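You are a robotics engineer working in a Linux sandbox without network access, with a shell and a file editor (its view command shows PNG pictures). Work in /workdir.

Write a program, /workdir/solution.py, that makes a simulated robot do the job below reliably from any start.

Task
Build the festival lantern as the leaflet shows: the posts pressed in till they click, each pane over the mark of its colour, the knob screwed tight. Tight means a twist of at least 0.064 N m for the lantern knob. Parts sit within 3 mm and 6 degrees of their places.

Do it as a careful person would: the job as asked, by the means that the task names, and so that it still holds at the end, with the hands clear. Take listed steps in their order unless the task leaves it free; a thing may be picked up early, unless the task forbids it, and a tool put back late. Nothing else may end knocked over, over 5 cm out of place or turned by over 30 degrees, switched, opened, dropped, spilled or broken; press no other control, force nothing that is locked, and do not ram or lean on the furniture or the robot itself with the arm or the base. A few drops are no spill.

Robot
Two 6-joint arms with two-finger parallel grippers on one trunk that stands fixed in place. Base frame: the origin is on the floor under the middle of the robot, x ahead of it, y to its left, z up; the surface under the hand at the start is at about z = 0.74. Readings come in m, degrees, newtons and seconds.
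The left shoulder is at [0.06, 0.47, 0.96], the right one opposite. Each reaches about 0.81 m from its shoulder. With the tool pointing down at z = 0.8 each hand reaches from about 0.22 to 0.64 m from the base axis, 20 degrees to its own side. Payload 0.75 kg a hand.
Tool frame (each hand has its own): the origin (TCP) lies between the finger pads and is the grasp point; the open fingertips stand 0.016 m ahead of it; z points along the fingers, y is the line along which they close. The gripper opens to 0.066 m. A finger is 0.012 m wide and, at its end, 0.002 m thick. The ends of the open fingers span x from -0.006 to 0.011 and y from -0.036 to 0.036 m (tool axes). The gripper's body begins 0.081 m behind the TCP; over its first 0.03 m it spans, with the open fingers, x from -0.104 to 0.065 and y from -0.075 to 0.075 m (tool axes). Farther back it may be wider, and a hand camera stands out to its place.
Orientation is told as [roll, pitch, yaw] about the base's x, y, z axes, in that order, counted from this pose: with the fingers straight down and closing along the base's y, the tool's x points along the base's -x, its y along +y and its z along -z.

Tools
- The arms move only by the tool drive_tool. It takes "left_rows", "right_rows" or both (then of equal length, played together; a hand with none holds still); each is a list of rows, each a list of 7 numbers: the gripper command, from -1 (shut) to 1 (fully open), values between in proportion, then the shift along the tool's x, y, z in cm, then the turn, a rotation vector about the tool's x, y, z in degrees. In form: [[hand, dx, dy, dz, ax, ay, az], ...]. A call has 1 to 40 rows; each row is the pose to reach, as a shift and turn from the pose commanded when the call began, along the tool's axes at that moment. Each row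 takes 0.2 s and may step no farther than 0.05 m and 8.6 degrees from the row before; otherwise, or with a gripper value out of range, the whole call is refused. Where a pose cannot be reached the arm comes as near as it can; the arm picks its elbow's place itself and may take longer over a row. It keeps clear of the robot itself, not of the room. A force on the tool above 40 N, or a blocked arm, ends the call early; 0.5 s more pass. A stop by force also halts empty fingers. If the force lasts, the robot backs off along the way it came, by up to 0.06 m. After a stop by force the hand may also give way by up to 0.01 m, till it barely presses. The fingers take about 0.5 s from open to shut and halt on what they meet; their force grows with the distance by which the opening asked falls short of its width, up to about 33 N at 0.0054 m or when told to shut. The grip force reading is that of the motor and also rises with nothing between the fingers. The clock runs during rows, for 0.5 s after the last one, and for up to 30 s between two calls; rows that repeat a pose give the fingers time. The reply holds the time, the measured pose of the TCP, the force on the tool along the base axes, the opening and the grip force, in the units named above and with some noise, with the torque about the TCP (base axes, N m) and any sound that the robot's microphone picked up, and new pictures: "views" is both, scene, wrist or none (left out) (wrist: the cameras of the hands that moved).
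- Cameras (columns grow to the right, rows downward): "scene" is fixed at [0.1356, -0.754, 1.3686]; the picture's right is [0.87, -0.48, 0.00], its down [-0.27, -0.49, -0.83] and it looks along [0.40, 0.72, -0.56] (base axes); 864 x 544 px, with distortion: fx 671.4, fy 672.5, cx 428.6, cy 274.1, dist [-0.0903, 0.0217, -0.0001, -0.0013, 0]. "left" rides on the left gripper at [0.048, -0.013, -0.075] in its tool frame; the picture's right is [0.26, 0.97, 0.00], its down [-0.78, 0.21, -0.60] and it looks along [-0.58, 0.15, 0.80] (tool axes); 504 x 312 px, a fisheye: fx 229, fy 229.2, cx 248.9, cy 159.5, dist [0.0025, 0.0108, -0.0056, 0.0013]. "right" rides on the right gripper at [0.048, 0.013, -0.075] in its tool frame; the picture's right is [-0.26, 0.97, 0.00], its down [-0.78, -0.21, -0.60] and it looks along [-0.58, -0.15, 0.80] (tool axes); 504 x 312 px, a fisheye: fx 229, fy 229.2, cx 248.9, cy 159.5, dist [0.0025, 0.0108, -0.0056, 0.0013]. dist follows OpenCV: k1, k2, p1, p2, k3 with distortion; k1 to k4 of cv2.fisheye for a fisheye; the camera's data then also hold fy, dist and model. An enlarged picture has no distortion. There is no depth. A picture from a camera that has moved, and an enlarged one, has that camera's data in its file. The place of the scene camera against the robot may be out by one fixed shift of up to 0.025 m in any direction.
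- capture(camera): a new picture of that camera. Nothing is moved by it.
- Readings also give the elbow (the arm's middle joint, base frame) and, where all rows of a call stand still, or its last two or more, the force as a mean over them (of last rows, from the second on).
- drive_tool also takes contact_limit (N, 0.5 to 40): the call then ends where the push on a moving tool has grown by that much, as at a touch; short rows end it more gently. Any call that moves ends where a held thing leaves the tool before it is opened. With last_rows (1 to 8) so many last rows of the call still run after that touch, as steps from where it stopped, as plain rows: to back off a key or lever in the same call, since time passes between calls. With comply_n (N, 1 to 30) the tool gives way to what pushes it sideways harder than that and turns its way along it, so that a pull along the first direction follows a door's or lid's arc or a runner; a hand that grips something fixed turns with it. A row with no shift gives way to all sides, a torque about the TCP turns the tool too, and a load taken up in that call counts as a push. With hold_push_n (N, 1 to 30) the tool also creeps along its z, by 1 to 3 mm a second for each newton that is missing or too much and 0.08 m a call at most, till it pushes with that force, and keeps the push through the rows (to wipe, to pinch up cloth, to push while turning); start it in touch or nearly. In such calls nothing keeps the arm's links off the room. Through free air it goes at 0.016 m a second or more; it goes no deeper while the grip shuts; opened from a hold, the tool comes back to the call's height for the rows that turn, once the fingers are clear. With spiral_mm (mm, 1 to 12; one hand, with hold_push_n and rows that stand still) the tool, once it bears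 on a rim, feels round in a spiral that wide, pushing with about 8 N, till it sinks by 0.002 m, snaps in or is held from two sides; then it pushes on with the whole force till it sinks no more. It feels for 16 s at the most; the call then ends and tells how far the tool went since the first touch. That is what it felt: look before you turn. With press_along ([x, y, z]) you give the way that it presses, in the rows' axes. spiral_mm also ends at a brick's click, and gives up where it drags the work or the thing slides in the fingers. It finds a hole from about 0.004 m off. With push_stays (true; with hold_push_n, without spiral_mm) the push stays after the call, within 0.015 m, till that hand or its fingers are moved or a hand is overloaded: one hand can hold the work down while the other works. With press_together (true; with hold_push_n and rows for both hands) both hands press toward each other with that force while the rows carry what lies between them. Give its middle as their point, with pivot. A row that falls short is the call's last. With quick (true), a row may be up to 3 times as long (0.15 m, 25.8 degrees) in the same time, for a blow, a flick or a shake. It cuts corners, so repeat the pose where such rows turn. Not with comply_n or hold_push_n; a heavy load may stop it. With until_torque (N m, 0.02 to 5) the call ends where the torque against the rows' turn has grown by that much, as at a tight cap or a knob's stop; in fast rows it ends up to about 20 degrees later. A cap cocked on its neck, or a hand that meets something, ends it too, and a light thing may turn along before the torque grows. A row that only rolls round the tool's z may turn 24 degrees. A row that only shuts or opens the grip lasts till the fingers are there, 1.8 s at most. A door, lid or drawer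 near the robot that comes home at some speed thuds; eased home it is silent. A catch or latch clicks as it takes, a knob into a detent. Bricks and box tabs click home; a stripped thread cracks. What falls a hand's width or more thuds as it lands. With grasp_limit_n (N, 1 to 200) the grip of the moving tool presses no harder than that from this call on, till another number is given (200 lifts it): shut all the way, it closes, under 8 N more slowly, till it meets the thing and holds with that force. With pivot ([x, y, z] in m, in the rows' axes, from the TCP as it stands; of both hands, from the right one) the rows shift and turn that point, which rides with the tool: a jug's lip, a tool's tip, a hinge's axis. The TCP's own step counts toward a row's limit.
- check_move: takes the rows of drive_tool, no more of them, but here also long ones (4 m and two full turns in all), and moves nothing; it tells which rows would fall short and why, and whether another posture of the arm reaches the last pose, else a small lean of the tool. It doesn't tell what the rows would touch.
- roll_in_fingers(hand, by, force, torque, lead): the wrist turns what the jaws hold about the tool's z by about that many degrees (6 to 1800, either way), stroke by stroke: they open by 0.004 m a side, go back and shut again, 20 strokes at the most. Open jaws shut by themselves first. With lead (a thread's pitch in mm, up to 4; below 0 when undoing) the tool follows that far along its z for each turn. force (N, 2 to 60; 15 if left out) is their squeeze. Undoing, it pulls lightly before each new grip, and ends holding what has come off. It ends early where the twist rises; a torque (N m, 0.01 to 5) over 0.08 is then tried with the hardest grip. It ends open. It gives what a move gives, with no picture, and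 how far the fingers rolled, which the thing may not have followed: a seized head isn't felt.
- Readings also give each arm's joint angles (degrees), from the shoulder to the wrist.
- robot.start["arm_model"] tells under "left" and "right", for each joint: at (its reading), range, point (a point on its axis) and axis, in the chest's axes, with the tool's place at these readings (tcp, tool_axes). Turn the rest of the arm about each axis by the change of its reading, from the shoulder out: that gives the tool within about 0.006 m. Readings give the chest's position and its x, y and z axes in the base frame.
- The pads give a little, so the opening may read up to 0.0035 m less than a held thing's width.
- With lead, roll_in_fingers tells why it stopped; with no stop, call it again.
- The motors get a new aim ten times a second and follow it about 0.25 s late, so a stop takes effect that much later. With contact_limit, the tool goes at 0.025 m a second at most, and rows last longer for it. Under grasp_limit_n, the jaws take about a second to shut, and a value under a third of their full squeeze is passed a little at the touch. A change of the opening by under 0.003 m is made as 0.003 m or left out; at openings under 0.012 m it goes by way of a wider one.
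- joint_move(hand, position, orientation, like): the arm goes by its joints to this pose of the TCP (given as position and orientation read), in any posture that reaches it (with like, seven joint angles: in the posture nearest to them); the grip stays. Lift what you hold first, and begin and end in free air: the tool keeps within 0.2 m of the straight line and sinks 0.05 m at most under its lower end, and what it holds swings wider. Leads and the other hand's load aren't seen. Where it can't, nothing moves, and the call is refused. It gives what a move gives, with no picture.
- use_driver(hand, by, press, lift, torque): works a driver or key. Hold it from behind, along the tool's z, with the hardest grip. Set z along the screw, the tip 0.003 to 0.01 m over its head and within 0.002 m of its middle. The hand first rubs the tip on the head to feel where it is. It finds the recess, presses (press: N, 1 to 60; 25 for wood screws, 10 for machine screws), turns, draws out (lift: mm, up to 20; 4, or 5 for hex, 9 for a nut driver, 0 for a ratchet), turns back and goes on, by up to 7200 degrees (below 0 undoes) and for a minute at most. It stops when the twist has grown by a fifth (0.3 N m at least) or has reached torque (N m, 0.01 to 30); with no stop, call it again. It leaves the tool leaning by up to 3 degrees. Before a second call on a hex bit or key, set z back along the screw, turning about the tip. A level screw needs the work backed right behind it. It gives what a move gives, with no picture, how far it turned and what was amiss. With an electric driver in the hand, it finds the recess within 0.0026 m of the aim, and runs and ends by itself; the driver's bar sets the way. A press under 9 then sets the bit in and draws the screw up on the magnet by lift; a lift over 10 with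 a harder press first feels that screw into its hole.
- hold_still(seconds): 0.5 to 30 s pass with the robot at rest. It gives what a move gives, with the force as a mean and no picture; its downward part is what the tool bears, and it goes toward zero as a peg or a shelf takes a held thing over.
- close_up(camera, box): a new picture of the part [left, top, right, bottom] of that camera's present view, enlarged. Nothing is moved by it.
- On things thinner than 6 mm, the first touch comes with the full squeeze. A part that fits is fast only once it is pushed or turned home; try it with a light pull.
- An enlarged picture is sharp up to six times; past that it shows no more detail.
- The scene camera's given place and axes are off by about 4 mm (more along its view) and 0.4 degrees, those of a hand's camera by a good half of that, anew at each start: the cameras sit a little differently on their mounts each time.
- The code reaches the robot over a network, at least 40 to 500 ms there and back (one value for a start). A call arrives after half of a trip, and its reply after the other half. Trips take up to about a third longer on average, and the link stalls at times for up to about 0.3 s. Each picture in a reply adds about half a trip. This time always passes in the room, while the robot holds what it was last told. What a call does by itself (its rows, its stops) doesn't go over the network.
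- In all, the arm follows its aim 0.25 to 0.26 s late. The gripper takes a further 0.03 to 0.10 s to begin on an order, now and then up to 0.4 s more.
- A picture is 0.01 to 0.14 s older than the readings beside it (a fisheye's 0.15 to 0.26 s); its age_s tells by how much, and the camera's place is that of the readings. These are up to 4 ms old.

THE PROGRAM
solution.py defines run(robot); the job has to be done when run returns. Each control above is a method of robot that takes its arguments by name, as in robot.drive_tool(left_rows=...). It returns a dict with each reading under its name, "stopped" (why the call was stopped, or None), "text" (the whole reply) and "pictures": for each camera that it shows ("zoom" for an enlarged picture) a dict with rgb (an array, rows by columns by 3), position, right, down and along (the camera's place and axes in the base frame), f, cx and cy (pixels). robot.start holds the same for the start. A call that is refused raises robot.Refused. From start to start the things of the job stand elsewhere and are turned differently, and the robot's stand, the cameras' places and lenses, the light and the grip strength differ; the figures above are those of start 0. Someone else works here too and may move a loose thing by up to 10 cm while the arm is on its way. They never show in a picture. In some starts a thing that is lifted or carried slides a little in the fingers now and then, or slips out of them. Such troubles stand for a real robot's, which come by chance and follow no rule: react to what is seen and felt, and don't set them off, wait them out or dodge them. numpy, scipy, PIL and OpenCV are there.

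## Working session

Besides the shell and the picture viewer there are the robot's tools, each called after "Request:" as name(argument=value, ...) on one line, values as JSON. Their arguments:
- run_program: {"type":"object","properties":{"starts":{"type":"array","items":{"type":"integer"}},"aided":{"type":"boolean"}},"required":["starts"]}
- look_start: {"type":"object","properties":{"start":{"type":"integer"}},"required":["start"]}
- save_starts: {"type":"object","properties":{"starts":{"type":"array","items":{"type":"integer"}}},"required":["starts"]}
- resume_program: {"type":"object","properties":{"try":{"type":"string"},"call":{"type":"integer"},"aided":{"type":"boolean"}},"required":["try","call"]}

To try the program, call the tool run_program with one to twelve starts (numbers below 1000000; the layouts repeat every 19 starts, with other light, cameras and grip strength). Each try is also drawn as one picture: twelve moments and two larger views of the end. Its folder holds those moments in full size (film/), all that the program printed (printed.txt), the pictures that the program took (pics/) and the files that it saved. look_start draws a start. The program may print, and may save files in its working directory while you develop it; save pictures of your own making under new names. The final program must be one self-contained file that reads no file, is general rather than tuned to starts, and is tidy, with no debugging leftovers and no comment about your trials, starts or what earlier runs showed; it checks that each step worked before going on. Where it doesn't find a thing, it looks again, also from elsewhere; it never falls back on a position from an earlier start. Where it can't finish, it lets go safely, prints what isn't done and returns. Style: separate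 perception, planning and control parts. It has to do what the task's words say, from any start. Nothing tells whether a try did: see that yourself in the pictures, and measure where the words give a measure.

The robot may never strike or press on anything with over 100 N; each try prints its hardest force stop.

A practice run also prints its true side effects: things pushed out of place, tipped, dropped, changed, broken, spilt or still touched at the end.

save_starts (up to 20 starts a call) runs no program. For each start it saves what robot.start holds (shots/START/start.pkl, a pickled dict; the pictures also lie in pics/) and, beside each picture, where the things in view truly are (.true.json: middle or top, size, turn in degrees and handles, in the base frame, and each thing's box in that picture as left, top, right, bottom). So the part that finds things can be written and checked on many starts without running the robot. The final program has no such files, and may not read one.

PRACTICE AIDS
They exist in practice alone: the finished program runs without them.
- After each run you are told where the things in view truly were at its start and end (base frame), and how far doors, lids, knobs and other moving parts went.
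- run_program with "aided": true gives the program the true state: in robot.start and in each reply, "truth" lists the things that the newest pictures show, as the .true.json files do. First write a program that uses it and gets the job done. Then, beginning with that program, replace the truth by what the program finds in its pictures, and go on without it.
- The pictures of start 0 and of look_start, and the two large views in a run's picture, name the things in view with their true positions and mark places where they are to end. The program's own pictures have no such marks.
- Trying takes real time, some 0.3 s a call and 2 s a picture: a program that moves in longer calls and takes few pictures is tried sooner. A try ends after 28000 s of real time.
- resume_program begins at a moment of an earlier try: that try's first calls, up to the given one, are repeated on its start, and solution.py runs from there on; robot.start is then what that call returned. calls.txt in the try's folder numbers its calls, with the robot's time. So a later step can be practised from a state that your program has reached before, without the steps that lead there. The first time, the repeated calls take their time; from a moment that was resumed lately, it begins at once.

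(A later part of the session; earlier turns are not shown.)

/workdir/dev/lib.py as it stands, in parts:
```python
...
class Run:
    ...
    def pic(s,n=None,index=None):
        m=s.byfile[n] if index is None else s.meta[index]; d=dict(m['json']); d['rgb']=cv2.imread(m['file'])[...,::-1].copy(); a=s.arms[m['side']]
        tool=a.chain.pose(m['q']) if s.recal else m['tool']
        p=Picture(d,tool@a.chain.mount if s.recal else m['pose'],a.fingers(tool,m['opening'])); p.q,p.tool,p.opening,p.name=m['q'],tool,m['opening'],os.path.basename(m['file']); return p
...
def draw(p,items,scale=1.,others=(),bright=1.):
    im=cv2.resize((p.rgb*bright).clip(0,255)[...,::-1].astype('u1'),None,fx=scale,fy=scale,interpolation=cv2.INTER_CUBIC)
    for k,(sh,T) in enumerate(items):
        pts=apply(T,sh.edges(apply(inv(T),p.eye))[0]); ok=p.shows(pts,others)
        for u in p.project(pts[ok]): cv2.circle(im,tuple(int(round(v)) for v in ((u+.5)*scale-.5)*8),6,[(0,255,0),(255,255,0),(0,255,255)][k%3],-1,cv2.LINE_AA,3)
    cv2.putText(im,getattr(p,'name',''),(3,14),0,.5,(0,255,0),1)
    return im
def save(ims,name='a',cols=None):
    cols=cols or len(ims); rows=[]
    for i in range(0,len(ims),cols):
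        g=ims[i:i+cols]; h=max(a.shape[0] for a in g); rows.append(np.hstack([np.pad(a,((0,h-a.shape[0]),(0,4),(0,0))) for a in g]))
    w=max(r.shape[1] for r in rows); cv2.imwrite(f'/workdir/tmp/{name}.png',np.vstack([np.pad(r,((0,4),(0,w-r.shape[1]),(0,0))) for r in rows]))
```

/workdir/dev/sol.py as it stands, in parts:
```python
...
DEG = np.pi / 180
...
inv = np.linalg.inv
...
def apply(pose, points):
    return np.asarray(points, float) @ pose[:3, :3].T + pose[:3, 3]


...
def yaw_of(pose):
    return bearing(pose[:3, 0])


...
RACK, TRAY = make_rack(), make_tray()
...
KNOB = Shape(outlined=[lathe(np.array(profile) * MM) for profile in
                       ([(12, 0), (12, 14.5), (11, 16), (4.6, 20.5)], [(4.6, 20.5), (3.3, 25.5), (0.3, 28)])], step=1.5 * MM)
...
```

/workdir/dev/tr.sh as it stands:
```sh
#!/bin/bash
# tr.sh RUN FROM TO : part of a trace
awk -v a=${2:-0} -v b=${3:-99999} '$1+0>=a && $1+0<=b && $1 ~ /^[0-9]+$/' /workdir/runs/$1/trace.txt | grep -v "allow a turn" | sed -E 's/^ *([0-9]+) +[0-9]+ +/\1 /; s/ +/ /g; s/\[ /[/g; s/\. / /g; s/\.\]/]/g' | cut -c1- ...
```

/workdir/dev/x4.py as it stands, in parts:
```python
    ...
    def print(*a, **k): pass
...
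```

Request:
run_program(starts=[101,116,118,119,120,121], aided=true)

```text
start 101: the program ran to its end; ended at 1388 s after 650 calls; force stops 0; side effects: none; picture: runs/022_start101/film.png
truly, at the start (base frame, m): lantern base middle [0.387, -0.153, 0.751], turned 13.0 degrees; electric candle middle [0.604, -0.514, 0.769], turned -167.0 degrees; pink lantern pane middle [0.4, 0.188, 0.796], turned -85.0 degrees; orange lantern pane middle [0.263, 0.175, 0.796], turned -85.0 degrees; teal lantern pane middle [0.446, 0.193, 0.796], turned -85.0 degrees; pink lantern pane middle [0.492, 0.197, 0.796], turned -85.0 degrees; orange lantern pane middle [0.354, 0.184, 0.796], turned -85.0 degrees; teal lantern pane middle [0.309, 0.18, 0.796], turned -85.0 degrees; lantern crown ring middle [0.312, -0.44, 0.757], turned -90.0 degrees; lantern dome middle [0.448, -0.44, 0.776], turned -90.0 degrees; lantern post middle [0.274, 0.056, 0.81], turned -85.0 degrees; lantern post middle [0.32, 0.06, 0.81], turned -85.0 degrees; lantern post middle [0.366, 0.064, 0.81], turned -85.0 degrees; lantern post middle [0.411, 0.069, 0.81], turned -85.0 degrees; lantern post middle [0.457, 0.073, 0.81], turned -85.0 degrees; lantern post middle [0.503, 0.077, 0.81], turned -85.0 degrees
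truly, at the end (base frame, m): lantern base middle [0.298, -0.077, 0.751], turned -161.0 degrees; electric candle middle [0.298, -0.077, 0.783], turned 91.0 degrees; pink lantern pane middle [0.263, -0.118, 0.814], turned 138.0 degrees; orange lantern pane middle [0.315, -0.128, 0.814], turned 19.0 degrees; teal lantern pane middle [0.245, -0.066, 0.814], turned -101.0 degrees; pink lantern pane middle [0.334, -0.036, 0.814], turned -41.0 degrees; orange lantern pane middle [0.281, -0.026, 0.814], turned -161.0 degrees; teal lantern pane middle [0.351, -0.088, 0.814], turned 80.0 degrees; lantern crown ring middle [0.298, -0.078, 0.873], turned -41.0 degrees; lantern dome middle [0.298, -0.079, 0.904], turned -77.0 degrees; lantern post middle [0.31, -0.016, 0.813], turned 79.0 degrees; lantern post middle [0.252, -0.036, 0.813], turned 78.0 degrees; lantern post middle [0.357, -0.057, 0.813], turned 19.0 degrees; lantern post middle [0.24, -0.097, 0.813], turned 19.0 degrees; lantern post middle [0.345, -0.118, 0.813], turned 18.0 degrees; lantern post middle [0.286, -0.138, 0.813], turned 81.0 degrees
left to do 0 []
real 2815 s pics 150 cpu 163

start 116: the program ran to its end; ended at 1200 s after 590 calls; force stops 4, the hardest at 56 N; side effects: lantern roof tray is still touched; lantern crown is still touched; lantern knob is still touched; lantern dome is still touched; picture: runs/022_start116/film.png
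truly, at the start (base frame, m): lantern base middle [0.372, -0.033, 0.751], turned -175.0 degrees; electric candle middle [0.586, -0.356, 0.769], turned -114.0 degrees; pink lantern pane middle [0.401, 0.279, 0.796], turned -85.0 degrees; orange lantern pane middle [0.263, 0.266, 0.796], turned -85.0 degrees; teal lantern pane middle [0.446, 0.284, 0.796], turned -85.0 degrees; pink lantern pane middle [0.492, 0.288, 0.796], turned -85.0 degrees; orange lantern pane middle [0.355, 0.275, 0.796], turned -85.0 degrees; teal lantern pane middle [0.309, 0.271, 0.796], turned -85.0 degrees; lantern crown ring middle [0.312, -0.34, 0.757], turned -90.0 degrees; lantern dome middle [0.448, -0.34, 0.776], turned -90.0 degrees; lantern post middle [0.274, 0.147, 0.81], turned -85.0 degrees; lantern post middle [0.32, 0.151, 0.81], turned -85.0 degrees; lantern post middle [0.366, 0.156, 0.81], turned -85.0 degrees; lantern post middle [0.412, 0.16, 0.81], turned -85.0 degrees; lantern post middle [0.458, 0.164, 0.81], turned -85.0 degrees; lantern post middle [0.503, 0.168, 0.81], turned -85.0 degrees
truly, at the end (base frame, m): lantern base middle [0.264, 0.101, 0.751], turned 27.0 degrees; pink lantern pane middle [0.235, 0.056, 0.814], turned 147.0 degrees; orange lantern pane middle [0.288, 0.054, 0.814], turned -153.0 degrees; teal lantern pane middle [0.211, 0.104, 0.814], turned -93.0 degrees; pink lantern pane middle [0.294, 0.146, 0.814], turned -33.0 degrees; orange lantern pane middle [0.241, 0.149, 0.814], turned 26.0 degrees; teal lantern pane middle [0.318, 0.098, 0.814], turned 87.0 degrees; lantern crown ring middle [0.264, 0.1, 0.873], turned -33.0 degrees; lantern dome middle [0.264, 0.099, 0.904], turned -46.0 degrees; lantern post middle [0.213, 0.135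, 0.813], turned 27.0 degrees; lantern post middle [0.268, 0.163, 0.813], turned 27.0 degrees; lantern post middle [0.209, 0.073, 0.813], turned 26.0 degrees; lantern post middle [0.32, 0.129, 0.813], turned 27.0 degrees; lantern post middle [0.261, 0.039, 0.813], turned 27.0 degrees; lantern post middle [0.316, 0.067, 0.813], turned 87.0 degrees; lantern knob middle [0.35, -0.518, 1.026], turned -82.0 degrees
the force on the tool passed its limit at 56 N (the readings are from after the stop); the commanded pose is now the measured one

left to do 3 ['530:the lantern is not where it was', '566:stopped in row 5 (left hand): the force on the tool passed its limit at 53 N (the readings are from after the stop); the commanded pose is now the measured one', '574:stopped in row 5 (left hand): the force on the tool passed its limit at 54 N (the readings are from after the stop); the commanded pose is now the measured one', '582:stopped in row 5 (left hand): the force on the tool passed its limit at 56 N (the readings are from after the stop); the commanded pose is now the measured one', '590:stopped in row 5 (left hand): the force on the tool passed its limit at 56 N (the readings are from after the stop); the commanded pose is now the measured one']
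real 3396 s pics 152 cpu 349

start 118: the program ran to its end; ended at 606 s after 302 calls; force stops 0; side effects: none; picture: runs/022_start118/film.png
truly, at the start (base frame, m): lantern base middle [0.314, 0.054, 0.751], turned -107.0 degrees; electric candle middle [0.535, -0.259, 0.769], turned 61.0 degrees; pink lantern pane middle [0.364, 0.379, 0.796], turned -94.0 degrees; orange lantern pane middle [0.226, 0.39, 0.796], turned -94.0 degrees; teal lantern pane middle [0.41, 0.376, 0.796], turned -94.0 degrees; pink lantern pane middle [0.456, 0.372, 0.796], turned -94.0 degrees; orange lantern pane middle [0.318, 0.383, 0.796], turned -94.0 degrees; teal lantern pane middle [0.272, 0.386, 0.796], turned -94.0 degrees; lantern crown ring middle [0.262, -0.24, 0.757], turned -90.0 degrees; lantern dome middle [0.398, -0.24, 0.776], turned -90.0 degrees; lantern post middle [0.217, 0.27, 0.81], turned -94.0 degrees; lantern post middle [0.263, 0.266, 0.81], turned -94.0 degrees; lantern post middle [0.309, 0.263, 0.81], turned -94.0 degrees; lantern post middle [0.355, 0.259, 0.81], turned -94.0 degrees; lantern post middle [0.401, 0.256, 0.81], turned -94.0 degrees; lantern post middle [0.447, 0.252, 0.81], turned -94.0 degrees
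truly, at the end (base frame, m): lantern base middle [0.29, 0.006, 0.751], turned -153.0 degrees; electric candle middle [0.291, 0.006, 0.783], turned 108.0 degrees; pink lantern pane middle [0.364, 0.379, 0.796], turned -94.0 degrees; orange lantern pane middle [0.226, 0.389, 0.796], turned -94.0 degrees; teal lantern pane middle [0.41, 0.375, 0.796], turned -94.0 degrees; pink lantern pane middle [0.456, 0.372, 0.796], turned -94.0 degrees; orange lantern pane middle [0.318, 0.382, 0.796], turned -94.0 degrees; teal lantern pane middle [0.272, 0.386, 0.796], turned -94.0 degrees; lantern crown ring middle [0.262, -0.24, 0.757], turned -90.0 degrees; lantern dome middle [0.398, -0.24, 0.776], turned -90.0 degrees; lantern post middle [0.217, 0.27, 0.81], turned -94.0 degrees; lantern post middle [0.287, -0.056, 0.813], turned -152.0 degrees; lantern post middle [0.342, -0.028, 0.813], turned -153.0 degrees; lantern post middle [0.235, -0.023, 0.813], turned -153.0 degrees; lantern post middle [0.346, 0.034, 0.813], turned -153.0 degrees; lantern post middle [0.238, 0.039, 0.813], turned -153.0 degrees

  File "solution.py", line 2076, in find_part
    raise Trouble(f"the {part.kind} is lost")
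<run_path>.Trouble: the post is lost

left to do 13 ['277:the post is not where it was', '302:the post is lost']
real 1053 s pics 86 cpu 88

start 119: the program ran to its end; ended at 1258 s after 632 calls; force stops 0; side effects: none; picture: runs/022_start119/film.png
truly, at the start (base frame, m): lantern base middle [0.35, -0.199, 0.751], turned -19.0 degrees; electric candle middle [0.64, -0.401, 0.769], turned -81.0 degrees; pink lantern pane middle [0.405, 0.183, 0.796], turned -88.0 degrees; orange lantern pane middle [0.267, 0.178, 0.796], turned -88.0 degrees; teal lantern pane middle [0.451, 0.185, 0.796], turned -88.0 degrees; pink lantern pane middle [0.497, 0.186, 0.796], turned -88.0 degrees; orange lantern pane middle [0.359, 0.181, 0.796], turned -88.0 degrees; teal lantern pane middle [0.313, 0.18, 0.796], turned -88.0 degrees; lantern crown ring middle [0.312, -0.44, 0.757], turned -90.0 degrees; lantern dome middle [0.448, -0.44, 0.776], turned -90.0 degrees; lantern post middle [0.271, 0.058, 0.81], turned -88.0 degrees; lantern post middle [0.317, 0.06, 0.81], turned -88.0 degrees; lantern post middle [0.363, 0.061, 0.81], turned -88.0 degrees; lantern post middle [0.409, 0.063, 0.81], turned -88.0 degrees; lantern post middle [0.455, 0.065, 0.81], turned -88.0 degrees; lantern post middle [0.501, 0.066, 0.81], turned -88.0 degrees
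truly, at the end (base frame, m): lantern base middle [0.293, -0.082, 0.751], turned -164.0 degrees; pink lantern pane middle [0.256, -0.121, 0.814], turned 136.0 degrees; orange lantern pane middle [0.307, -0.134, 0.814], turned 16.0 degrees; teal lantern pane middle [0.241, -0.069, 0.814], turned -105.0 degrees; pink lantern pane middle [0.331, -0.044, 0.814], turned -44.0 degrees; orange lantern pane middle [0.279, -0.03, 0.814], turned -165.0 degrees; teal lantern pane middle [0.345, -0.096, 0.814], turned 76.0 degrees; lantern crown ring middle [0.293, -0.083, 0.873], turned -44.0 degrees; lantern dome middle [0.293, -0.084, 0.904], turned -51.0 degrees; lantern post middle [0.249, -0.039, 0.813], turned 76.0 degrees; lantern post middle [0.309, -0.022, 0.813], turned 76.0 degrees; lantern post middle [0.233, -0.099, 0.813], turned 15.0 degrees; lantern post middle [0.353, -0.065, 0.813], turned 15.0 degrees; lantern post middle [0.278, -0.142, 0.813], turned 14.0 degrees; lantern post middle [0.337, -0.126, 0.813], turned 76.0 degrees; lantern knob middle [0.293, -0.084, 0.938], turned -104.0 degrees
left to do 0 []
real 2553 s pics 150 cpu 166

start 120: the program ran to its end; ended at 1282 s after 680 calls; force stops 0; side effects: none; picture: runs/022_start120/film.png
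truly, at the start (base frame, m): lantern base middle [0.387, -0.153, 0.751], turned 13.0 degrees; electric candle middle [0.604, -0.514, 0.769], turned -167.0 degrees; pink lantern pane middle [0.4, 0.188, 0.796], turned -85.0 degrees; orange lantern pane middle [0.263, 0.175, 0.796], turned -85.0 degrees; teal lantern pane middle [0.446, 0.193, 0.796], turned -85.0 degrees; pink lantern pane middle [0.492, 0.197, 0.796], turned -85.0 degrees; orange lantern pane middle [0.354, 0.184, 0.796], turned -85.0 degrees; teal lantern pane middle [0.309, 0.18, 0.796], turned -85.0 degrees; lantern crown ring middle [0.312, -0.44, 0.757], turned -90.0 degrees; lantern dome middle [0.448, -0.44, 0.776], turned -90.0 degrees; lantern post middle [0.274, 0.056, 0.81], turned -85.0 degrees; lantern post middle [0.32, 0.06, 0.81], turned -85.0 degrees; lantern post middle [0.366, 0.064, 0.81], turned -85.0 degrees; lantern post middle [0.411, 0.069, 0.81], turned -85.0 degrees; lantern post middle [0.457, 0.073, 0.81], turned -85.0 degrees; lantern post middle [0.503, 0.077, 0.81], turned -85.0 degrees
truly, at the end (base frame, m): lantern base middle [0.293, -0.077, 0.751], turned -160.0 degrees; pink lantern pane middle [0.258, -0.118, 0.814], turned 140.0 degrees; orange lantern pane middle [0.311, -0.127, 0.814], turned 21.0 degrees; teal lantern pane middle [0.24, -0.068, 0.814], turned -100.0 degrees; pink lantern pane middle [0.327, -0.035, 0.814], turned -40.0 degrees; orange lantern pane middle [0.275, -0.026, 0.814], turned -160.0 degrees; teal lantern pane middle [0.346, -0.086, 0.814], turned 82.0 degrees; lantern crown ring middle [0.293, -0.078, 0.873], turned -40.0 degrees; lantern dome middle [0.293, -0.079, 0.904], turned -65.0 degrees; lantern post middle [0.245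, -0.037, 0.813], turned 81.0 degrees; lantern post middle [0.303, -0.016, 0.813], turned 82.0 degrees; lantern post middle [0.235, -0.099, 0.813], turned 20.0 degrees; lantern post middle [0.351, -0.055, 0.813], turned 19.0 degrees; lantern post middle [0.283, -0.138, 0.813], turned 19.0 degrees; lantern post middle [0.341, -0.116, 0.813], turned 80.0 degrees; lantern knob middle [0.293, -0.079, 0.938], turned -158.0 degrees
left to do 0 []
real 2623 s pics 158 cpu 167

start 121: the program ran to its end; ended at 1217 s after 618 calls; force stops 0; side effects: none; picture: runs/022_start121/film.png
truly, at the start (base frame, m): lantern base middle [0.289, -0.085, 0.751], turned -21.0 degrees; electric candle middle [0.541, -0.349, 0.769], turned -47.0 degrees; pink lantern pane middle [0.363, 0.277, 0.796], turned -92.0 degrees; orange lantern pane middle [0.225, 0.282, 0.796], turned -92.0 degrees; teal lantern pane middle [0.408, 0.275, 0.796], turned -92.0 degrees; pink lantern pane middle [0.454, 0.273, 0.796], turned -92.0 degrees; orange lantern pane middle [0.317, 0.278, 0.796], turned -92.0 degrees; teal lantern pane middle [0.271, 0.28, 0.796], turned -92.0 degrees; lantern crown ring middle [0.262, -0.34, 0.757], turned -90.0 degrees; lantern dome middle [0.398, -0.34, 0.776], turned -90.0 degrees; lantern post middle [0.22, 0.162, 0.81], turned -92.0 degrees; lantern post middle [0.266, 0.16, 0.81], turned -92.0 degrees; lantern post middle [0.312, 0.159, 0.81], turned -92.0 degrees; lantern post middle [0.358, 0.157, 0.81], turned -92.0 degrees; lantern post middle [0.404, 0.155, 0.81], turned -92.0 degrees; lantern post middle [0.45, 0.153, 0.81], turned -92.0 degrees
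truly, at the end (base frame, m): lantern base middle [0.286, -0.031, 0.751], turned -159.0 degrees; pink lantern pane middle [0.253, -0.072, 0.814], turned 141.0 degrees; orange lantern pane middle [0.305, -0.081, 0.814], turned -159.0 degrees; teal lantern pane middle [0.232, -0.022, 0.814], turned -99.0 degrees; pink lantern pane middle [0.319, 0.012, 0.814], turned -39.0 degrees; orange lantern pane middle [0.267, 0.02, 0.814], turned 21.0 degrees; teal lantern pane middle [0.339, -0.039, 0.814], turned 82.0 degrees; lantern crown ring middle [0.285, -0.031, 0.873], turned -39.0 degrees; lantern dome middle [0.284, -0.032, 0.904], turned -93.0 degrees; lantern post middle [0.237, 0.008, 0.813], turned 21.0 degrees; lantern post middle [0.295, 0.03, 0.813], turned 21.0 degrees; lantern post middle [0.228, -0.053, 0.813], turned 21.0 degrees; lantern post middle [0.343, -0.008, 0.813], turned 20.0 degrees; lantern post middle [0.276, -0.092, 0.813], turned 21.0 degrees; lantern post middle [0.334, -0.07, 0.813], turned 81.0 degrees; lantern knob middle [0.284, -0.032, 0.938], turned -166.0 degrees
left to do 0 []
real 2529 s pics 145 cpu 155
```

```bash
cd /workdir; W=150 dev/tr.sh 022_start116 518 568; echo; grep -n "RAISE\|take left\|fit#.* post pic" runs/022_start118/trace.txt | grep -A1 "take left" | cut -c1-150 | grep fit; W=150 dev/tr.sh 022_start118 275 292
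```

```text
518 fit#156 base pic 518 share 0.91 n 175 [-0.3 0.5 0 0.2 0 -0 ] at [322.4 -13.5 762.3]
518 > sits_right right dome
518 fit#157 dome pic 518 share 0.86 n 134 [-0.6 0.3 -1.8 -0.1 0.6 -0 ] at [321.4 -13.1 871.5]
518 < sits_right True
518 CKPT the dome
518 > set_knob
518 > mount right knob
518 > take right knob
518 > grasp right knob 0.0460 0.0385
519 go [454 -442.7 810.1] [4 24 111 1 45 2]
520 fit#158 knob pic 520 share 0.55 n 37 [-0.4 -0.5 -0 0.4 -1.5 -0 ] at [447.2 -444.1 741.9]
521 creep 4 miss [1.1 0.2 2.9 -0 -0.3 -0.2] F [0.8 0.4 1.6] op 47.6
522 creep 4 miss [-1.6 -1 -0.7 -0.1 0.3 -0.2] F [-0.6 -0.5 1.6] op 47.6
524 settle miss 1.15 calls 2 wl -0.35 q [4 27 113 1 37 2]
525 sink [0.6 1 0.1] F [-2.1 -0.2 2.3]
526 move_fingers op 26.9 f 28
527 creep 6 miss [1.7 -0.5 1.9 -0.1 -0.4 -0 ] F [0.4 -0.6 -5.9] op 26.9
527 > put_in right knob
527 > line_up right knob
528 fit#159 knob pic 528 share 0.79 n 58 [-4.1 0.6 6.3 -0.4 1 0.2] at [445 -442.2 775.4]
529 go [323.7 -8.2 1001.9] [60 37 48 0 94 14]
530 fit#160 base pic 530 share 0.22 n 33 [2.6 0.8 0.1 -0 0.1 2.2] at [324.9 -12.7 762.4]
530 RAISE Upset the lantern is not where it was
530 > take_stock
531 creep 4 miss [1.7 0.2 -1.3 -0 0 -0.1] F [-3.5 -6.6 -3.1] op 23.0
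532 go [274.9 -97.1 950.2] [60 10 100 0 60 -1]
533 fit#161 base pic 533 share 0.12 n 57 [-1.6 -0.3 0.1 0 0 -1.3] at [320.8 -13.8 762.4]
533 > search right
534 go [270.8 -103.3 1038.9] [60 13 79 0 88 -1]
535 > recognise right base
535 < recognise False
536 go [245.4 -327.9 1037.3] [36 -23 119 0 85 -1]
537 > recognise right base
537 < recognise False
538 go [429.6 -254.2 1040.7] [30 14 77 0 89 -1]
539 > recognise right base
539 fit#162 base pic 539 share 0.48 n 426 [-0.7 5.2 0.2 0.1 -0.2 3 ] at [272.3 107.2 762.2]
540 fit#163 base pic 540 share 0.49 n 689 [-4.2 -0.4 -1 0 0.1 0.4] at [268.1 106.8 761.2]
540 < recognise False
541 go [399.8 -481 1038.5] [-1 -4 100 0 84 -1]
542 > recognise right base
542 < recognise False
543 go [314.7 -130.7 1038.9] [53 13 78 0 89 -1]
544 > recognise right base
544 < recognise False
545 go [203.9 -518.6 1038.5] [-19 -40 130 0 91 -1]
546 > recognise right base
546 < recognise False
547 go [348.6 -85 976.1] [53 26 72 0 83 -58]
548 > recognise right base
548 < recognise False
549 go [327.1 -343.6 971.6] [25 -10 119 0 71 -62]
550 > recognise right base
550 < recognise False
551 go [507 -273.5 973.5] [23 27 69 0 84 -58]
552 > recognise right base
552 < recognise False
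553 go [450.9 -539.7 970.9] [-10 9 97 0 74 -59]
554 > recognise right base
554 < recognise False
555 go [393.5 -123.2 975.8] [46 26 71 0 83 -58]
556 > recognise right base
556 < recognise False
557 go [232.6 -585.2 972.1] [-34 -25 133 0 72 -67]
558 > recognise right base
558 < recognise False
559 go [245.1 -26.9 973.8] [67 26 72 0 83 56]
560 > recognise right base
560 fit#164 base pic 560 share 0.41 n 187 [-0.2 -4.7 -1.2 0.2 0 -2.4] at [248.8 103.3 760.8]
560 fit#165 base pic 560 share 0.62 n 297 [-1.5 5.1 0.2 0.3 -0.1 2.8] at [265.5 101.1 762.2]
560 fit#166 base pic 560 share 0.34 n 156 [-2.1 -3.7 -1.4 0 -0.1 3.4] at [279.9 77.3 760.6]
561 fit#167 base pic 561 share 0.70 n 295 [0.2 0.2 -0.2 0 -0 0.1] at [265.8 101.3 762 ]
561 < recognise True
561 > set_knob
561 > mount right knob
561 > haul
561 > park right
562 go [358.5 -519.3 1042.6] [-10 -10 106 0 84 -0]
562 > grasp left base 0.0240 0.0400
563 go [296.3 146.1 908.1] [54 14 102 -1 64 17]
564 fit#168 base pic 564 share 0.95 n 124 [0.6 -0.7 1 -0.2 0 0.1] at [266.3 100.6 763 ]
565 creep 3 miss [3.4 2 2 -0.2 -0.4 0.2] F [0.2 3.3 7.7] op 23.5
566 ! drive_tool stopped in row 5 (left hand): the force on the tool passed its limit at 53 N (the readings are from after the stop); the commanded po
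566 RAISE Upset stopped in row 5 (left hand): the force on the tool passed its limit at 53 N (the readings are from after the stop); the commanded pos
566 > take_stock
567 ! drive_tool {'stops so far': '1, the hardest at 53 N'}
567 creep 6 miss [0.2 -1.2 1.5 -0.2 -0.1 0 ] F [0 0.3 -1.6] op 24.1
568 ! joint_move {'stops so far': '1, the hardest at 53 N'}

147:  94   222     fit#50 post pic 94 share 0.87 n 242 [-0.5  0.4  0.1  0.   0.4  0.1] at [262.6 266.1 758.7]
208: 137   299     fit#59 post pic 137 share 0.90 n 248 [-0.2  0.1  0.3  0.   0.3  0.1] at [308.8 262.3 758.9]
270: 177   371     fit#68 post pic 177 share 0.93 n 191 [ 0.2  0.3 -0.   0.   0.2  0.3] at [355.  259.  758.6]
331: 215   440     fit#77 post pic 215 share 0.95 n 192 [0.1 0.4 0.2 0.  0.2 0.3] at [400.8 255.7 759. ]
374: 239   486     fit#83 post pic 239 share 0.94 n 207 [0.1 0.2 0.4 0.  0.2 0.1] at [446.7 252.  759.1]
435: 277   553     fit#92 post pic 277 share 0.08 n 18 [ 0.8  0.4  0.1  0.1  0.5 -0.3] at [493.2 248.7 758.9]
275 fit#90 base pic 275 share 0.91 n 192 [-0.3 0.5 0.1 -0 -0 -0.2] at [290.9 5.2 762 ]
275 > sits_right left post
275 fit#91 post pic 275 share 0.86 n 167 [0.1 0 -0.8 -0 -0.1 0.3] at [238.9 38.9 761.2]
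275 < sits_right True
275 CKPT pressing a post in
275 > set_post
275 > mount left post
275 > take left post
275 > grasp left post 0.0380 0.0540
276 go [498.2 248.3 915.4] [28 30 77 -2 73 22]
277 fit#92 post pic 277 share 0.08 n 18 [0.8 0.4 0.1 0.1 0.5 -0.3] at [493.2 248.7 758.9]
277 RAISE Upset the post is not where it was
277 > take_stock
278 creep 4 miss [-0.6 -0.2 -0.7 -0.1 0.1 -0 ] F [-0.2 -0.4 -2.9] op 38.4
279 go [247.7 90.8 947.5] [64 9 101 -2 60 -0]
280 fit#93 base pic 280 share 0.94 n 219 [-0 0.1 -0.1 0 0 -0 ] at [290.8 5.3 761.9]
280 > find_part left post
280 > search left
281 go [291 350.6 1034.5] [27 -18 114 -2 84 -0]
282 > recognise left rack
282 fit#94 rack pic 282 share 0.70 n 358 [-1.2 0.8 0.8 -0.3 0 -0.3] at [262.8 264.8 740.8]
282 fit#95 rack pic 282 share 0.48 n 240 [0.3 -6.5 2.2 -0.2 0 3.6] at [246.3 266.5 742.2]
283 fit#96 rack pic 283 share 0.74 n 370 [0.4 0.6 -0.6 0.1 -0 -0 ] at [263.2 265.4 740.3]
283 < recognise True
284 go [303.3 344.4 1040.5] [27 -15 111 -2 85 -0]
285 fit#97 rack pic 285 share 0.71 n 350 [0.2 -0.1 0.3 -0.1 -0 0 ] at [263.4 265.3 740.6]
285 fit#98 rack pic 285 share 0.86 n 400 [0.2 -0.1 0.3 -0.1 -0 0 ] at [217.6 268.8 740.5]
285 fit#99 rack pic 285 share 0.61 n 314 [-0 -0 0.5 -0.1 0 0 ] at [309.1 261.9 740.7]
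286 fit#100 post pic 286 share 0.20 n 64 [-0 0.1 -0.2 -0.1 -0.6 0.3] at [446.9 251.7 759.5]
287 go [423.1 283.4 975.2] [28 12 92 -2 76 -0]
289 go [423.6 221.1 974.1] [35 18 83 -1 79 57]
291 go [341.7 177.8 968.5] [47 11 94 -2 75 -0]
```

View /workdir/runs/022_start116/film.png

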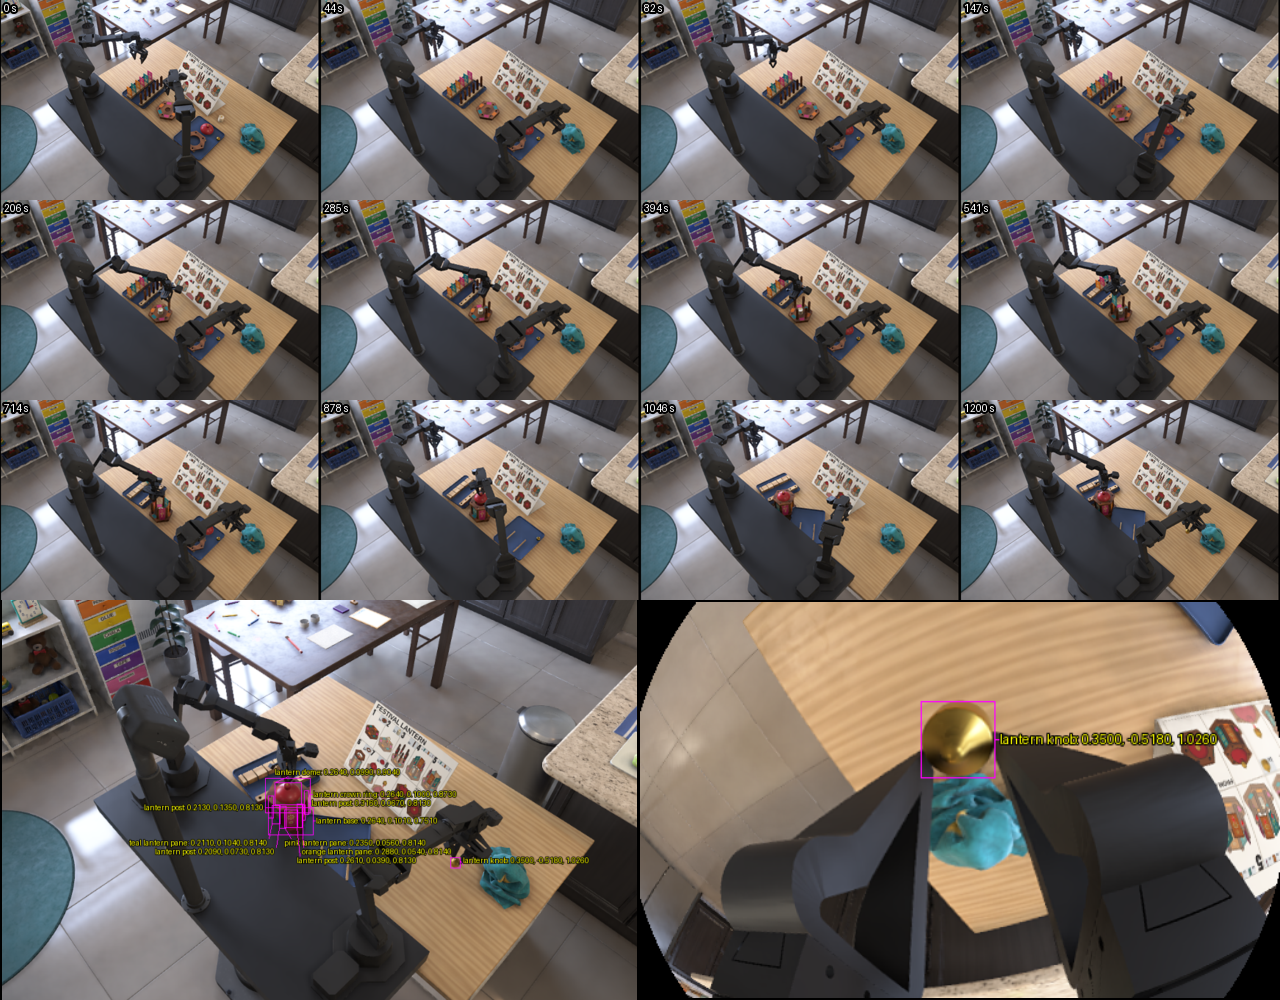

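```bash
cd /workdir/dev && python3 - <<'E'
from lib import *
r=Run('022_start116'); ims=[]
for n in (158,159):
    f=r.fits[n]; p=r.pic(index=f['index'][0]); ims.append(draw(p,[(KNOB,f['pose'])],1.0))
for n,f in enumerate(r.fits):
    if f['members'][0][0] in('tray','knob') and n<100:
        print(n,f['members'][0][0],f['call'],round(f['share'],2),f['pose'][:3,3]*1e3,yaw_of(f['pose'])/DEG)
        if f['members'][0][0]=='tray' and r.log[f['call']][0]=='close_up': ims.append(draw(r.pic(index=f['index'][0]),[(TRAY,f['pose'])],1.0))
save(ims[:4])
for n in (0,520,528,530,540):
    print(n,[(t['name'],t['centre'],t.get('yaw'),t.get('tilt'),t.get('size')) for t in r.log[n][2]['truth'] if 'tray' in t['name'] or 'knob' in t['name']])
E
grep -h "roof tray\|knob" ../shots/*/pics/*scene*.true.json | head -3 | cut -c1-300; sed -n 1,4p ../tmp/truth.txt | cut -c1-300
```

```text
28 tray 46 0.94 [ 365.31 -341.88  742.61] -0.14744155362414005
29 tray 46 0.69 [ 345.36 -341.78  742.36] -0.12510331719230414
30 tray 46 0.67 [ 415.12 -341.78  742.08] -0.08334146374775944
31 tray 47 0.9 [ 365.59 -340.73  743.13] -0.23064010704906715
41 knob 46 0.63 [ 447.08 -445.6   741.68] 1.6030794502269273e-05
42 knob 50 0.51 [ 447.53 -443.65  741.96] 0.0010149637930422653
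0 []
520 []
528 []
530 []
540 []
== 0 [ 0.1356 -0.754   1.3686] [0.4039, 0.3953, 0.9877] [0.2855, -0.0383, 1.069] [-0.0001, -0.0, 0.96] [1.0, -0.0002, 0.0]
   posts 6 [0.373, 0.253, 0.81] [0.603, 0.246, 0.81] [-92.0, -92.0, -92.0, -92.0, -92.0, -92.0] [0.017, 0.019, 0.129]
   panes otoptp [0.376, 0.373, 0.796] [0.606, 0.366, 0.796] -92.0 [0.051, 0.003, 0.104]
   electric candle [0.555, -0.152, 0.773] [0.038, 0.038, 0.058] -90.0 [0.744, 0.802] {}
```

View /workdir/tmp/a.png

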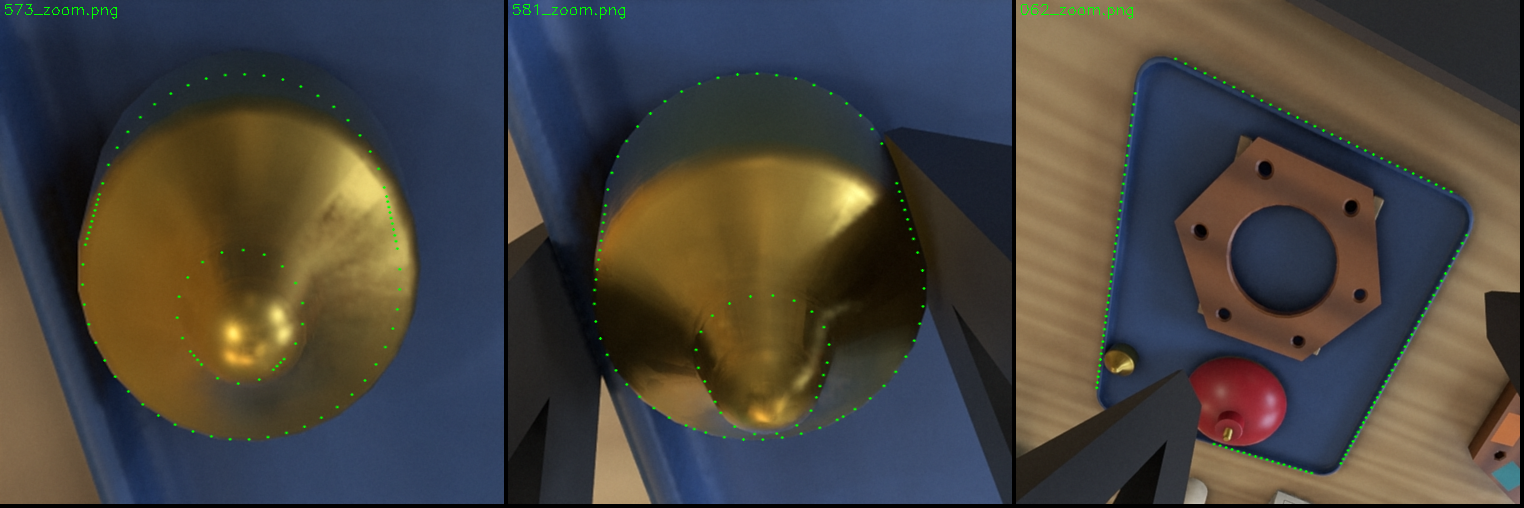

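```bash
cd /workdir && for r in 022_start118 022_start101 022_start116 022_start119 022_start120 022_start121 021_start114 021_start104 021_start115 021_start117; do echo -n "$r "; grep "fit#.* rack pic" runs/$r/trace.txt | head -7 | sed -E 's/.*fit#([0-9]+) rack pic ([0-9]+) share ([0-9.]+) n ([0-9]+).*at \[ *([-0-9]+).*/#\1 \3 n\4 x\5;/' | tr '\n' ' '; echo; done; for k in knob dome ring candle; do echo -n "$k: "; for r in runs/02[12]*; do awk -v k=$k '$0 ~ "> take right "k {p=1} p && /fit#/ && !s {s=$8} p && /move_fingers/ {printf "%s/%s ", s, $5; exit}' $r/trace.txt; done; echo; done
```

```text
022_start118 #21 0.51 n913 x308; #22 0.55 n988 x309; #23 0.55 n1106 x308; #24 0.61 n1129 x263; #25 0.46 n994 x354; #94 0.70 n358 x262; #95 0.48 n240 x246; 
022_start101 #21 0.67 n968 x273; #22 0.50 n693 x278; #23 0.46 n704 x266; #24 0.71 n971 x274; #25 0.73 n1530 x274; #26 0.62 n1267 x228; #27 0.63 n1353 x319; 
022_start116 #21 0.68 n1305 x274; #22 0.59 n1204 x320; #23 0.47 n898 x283; #24 0.76 n1403 x275; #25 0.77 n1548 x275; #26 0.66 n1289 x229; #27 0.68 n1424 x321; 
022_start119 #22 0.55 n817 x266; #23 0.41 n563 x276; #24 0.45 n626 x221; #25 0.67 n913 x267; #26 0.66 n1381 x268; #27 0.57 n1157 x222; #28 0.59 n1295 x313; 
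022_start120 #21 0.60 n930 x273; #22 0.50 n768 x276; #23 0.50 n738 x227; #24 0.64 n943 x274; #25 0.67 n1408 x273; #26 0.59 n1206 x227; #27 0.59 n1276 x319; 
022_start121 #21 0.53 n1034 x225; #22 0.34 n436 x241; #23 0.74 n1398 x225; #24 0.76 n1574 x225; #25 0.66 n1298 x179; #26 0.67 n1481 x270; 
021_start114 #16 0.60 n1104 x368; #17 0.56 n1027 x323; #18 0.43 n804 x345; #19 0.63 n1160 x370; #20 0.75 n1519 x371; #21 0.67 n1267 x325; #22 0.66 n1443 x417; 
021_start104 #15 0.45 n719 x222; #16 0.45 n712 x215; #17 0.68 n1026 x219; #18 0.68 n1342 x219; #19 0.61 n1146 x173; #20 0.60 n1258 x265; 
021_start115 #15 0.43 n748 x266; #16 0.48 n903 x313; #17 0.44 n856 x359; #18 0.57 n1074 x313; #19 0.58 n1209 x312; #20 0.66 n1297 x267; #21 0.51 n1126 x358; 
021_start117 #15 0.66 n1343 x303; #16 0.45 n888 x298; #17 0.45 n930 x341; #18 0.73 n1461 x303; #19 0.76 n1557 x303; #20 0.68 n1289 x257; #21 0.68 n1492 x349; 
knob: 0.82/23.5 0.81/23.5 0.75/23.7 0.88/23.6 0.73/23.6 0.55/26.9 0.83/26.7 0.78/23.5 0.82/23.2 
dome: 0.87/21.4 0.89/21.6 0.89/21.4 0.89/21.6 0.88/21.6 0.89/21.6 0.86/21.7 0.85/21.8 0.87/21.6 
ring: 0.81/28.6 0.86/28.6 0.76/28.5 0.76/28.5 0.87/28.6 0.85/28.6 0.82/28.6 0.84/28.6 0.83/28.4 
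candle: 0.89/36.4 0.90/36.4 0.89/36.5 0.87/36.2 0.09/36.4 0.90/36.3 0.90/36.4 0.90/36.4 0.90/36.5 0.89/36.3 0.90/36.5 0.89/36.2 
```

```bash
cd /workdir && awk '/> take right knob/{p=1} p&&n++<16' runs/022_start119/trace.txt | sed -E 's/^ *([0-9]+) +[0-9]+ +/\1 /; s/ +/ /g; s/\[ /[/g' | cut -c1-130; cd dev; python3 - <<'E'
from lib import *
ims=[]
for run in sorted(glob.glob('/workdir/runs/02[12]*')):
    r=Run(run); k=[f for f in r.fits if f['members'][0][0]=='knob' and f['call']>400]; t=[f for f in r.fits if f['members'][0][0]=='tray' and r.log[f['call']][0]=='close_up']
    if not k: continue
    T=t[-1]['pose']; print(run[-12:],'knob in tray frame',apply(inv(T),k[0]['pose'][:3,3])*1e3,'tray z %.1f'%(T[2,3]*1e3),'knob z %.1f'%(k[0]['pose'][2,3]*1e3),'held dz %.1f'%((k[1]['pose'][2,3]-k[1]['expected'][2,3])*1e3))
    if '119' in run or '101' in run or '121' in run: ims+=[draw(r.pic(index=f['index'][0]),[(KNOB,f['pose'])],.7) for f in k[:2]]
save(ims[:6])
E
```

```text
526 > take right knob
526 > grasp right knob 0.0460 0.0385
527 go [450.8 -548.8 808.5] [-14. 25. 109. 6. 48. -14.]
528 fit#160 knob pic 528 share 0.83 n 61 [1.6 5.3 1. -0.4 -0.2 0. ] at [447.6 -544.1 742.2]
529 creep 4 miss [-0.2 0.8 0.3 -0.1 -0. 0.1] F [-0.4 -0.5 1.7] op 47.7
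530 creep 3 miss [-0. 0.2 0.8 -0.1 -0.2 0. ] F [0.4 -0.5 1.7] op 47.7
531 settle miss 0.61 calls 1 wl -0.23 q [-13. 28. 109. 6. 42. -13.]
532 sink [-0.4 0.3 -0.3] F [-0.4 0.1 1.4]
533 move_fingers op 26.7 f 24
534 creep 6 miss [2.8 1.1 3.1 0.1 -0.4 0.2] F [0.5 -0.5 -3.2] op 23.9
534 > put_in right knob
534 > line_up right knob
535 fit#161 knob pic 535 share 0.53 n 32 [-0.3 1.6 -2.7 0.1 0.3 0.6] at [450.2 -541.6 767.4]
536 go [291.2 -83.9 1005.9] [57. 18. 76. 6. 86. -1.]
537 fit#162 base pic 537 share 0.95 n 142 [0.3 -0.2 0. -0. 0. -0. ] at [290.5 -79.7 762.1]
537 fit#163 dome pic 537 share 0.56 n 63 [0.2 0.9 -0. -0. -0. -0. ] at [290.8 -79.5 873. ]
021_start104 knob in tray frame [  80.93 -138.59    1.2 ] tray z 740.7 knob z 742.3 held dz -1.6
021_start114 knob in tray frame [ 137.65 -150.38    4.06] tray z 740.0 knob z 742.7 held dz -1.2
021_start115 knob in tray frame [ -20.84 -141.09    1.56] tray z 739.9 knob z 742.4 held dz -1.4
021_start117 knob in tray frame [-140.46  -35.      5.75] tray z 739.7 knob z 743.6 held dz -1.9
022_start101 knob in tray frame [  40.84 -138.01    1.82] tray z 742.8 knob z 743.8 held dz 0.1
022_start116 knob in tray frame [  81.96 -103.06   -2.32] tray z 743.1 knob z 741.9 held dz 6.3
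022_start119 knob in tray frame [ 86.19 -97.3    3.47] tray z 740.0 knob z 742.2 held dz -2.7
022_start120 knob in tray frame [  37.69 -139.      1.6 ] tray z 741.1 knob z 744.2 held dz -0.2
022_start121 knob in tray frame [  69.84 -177.55    2.76] tray z 742.6 knob z 745.4 held dz -0.3
```

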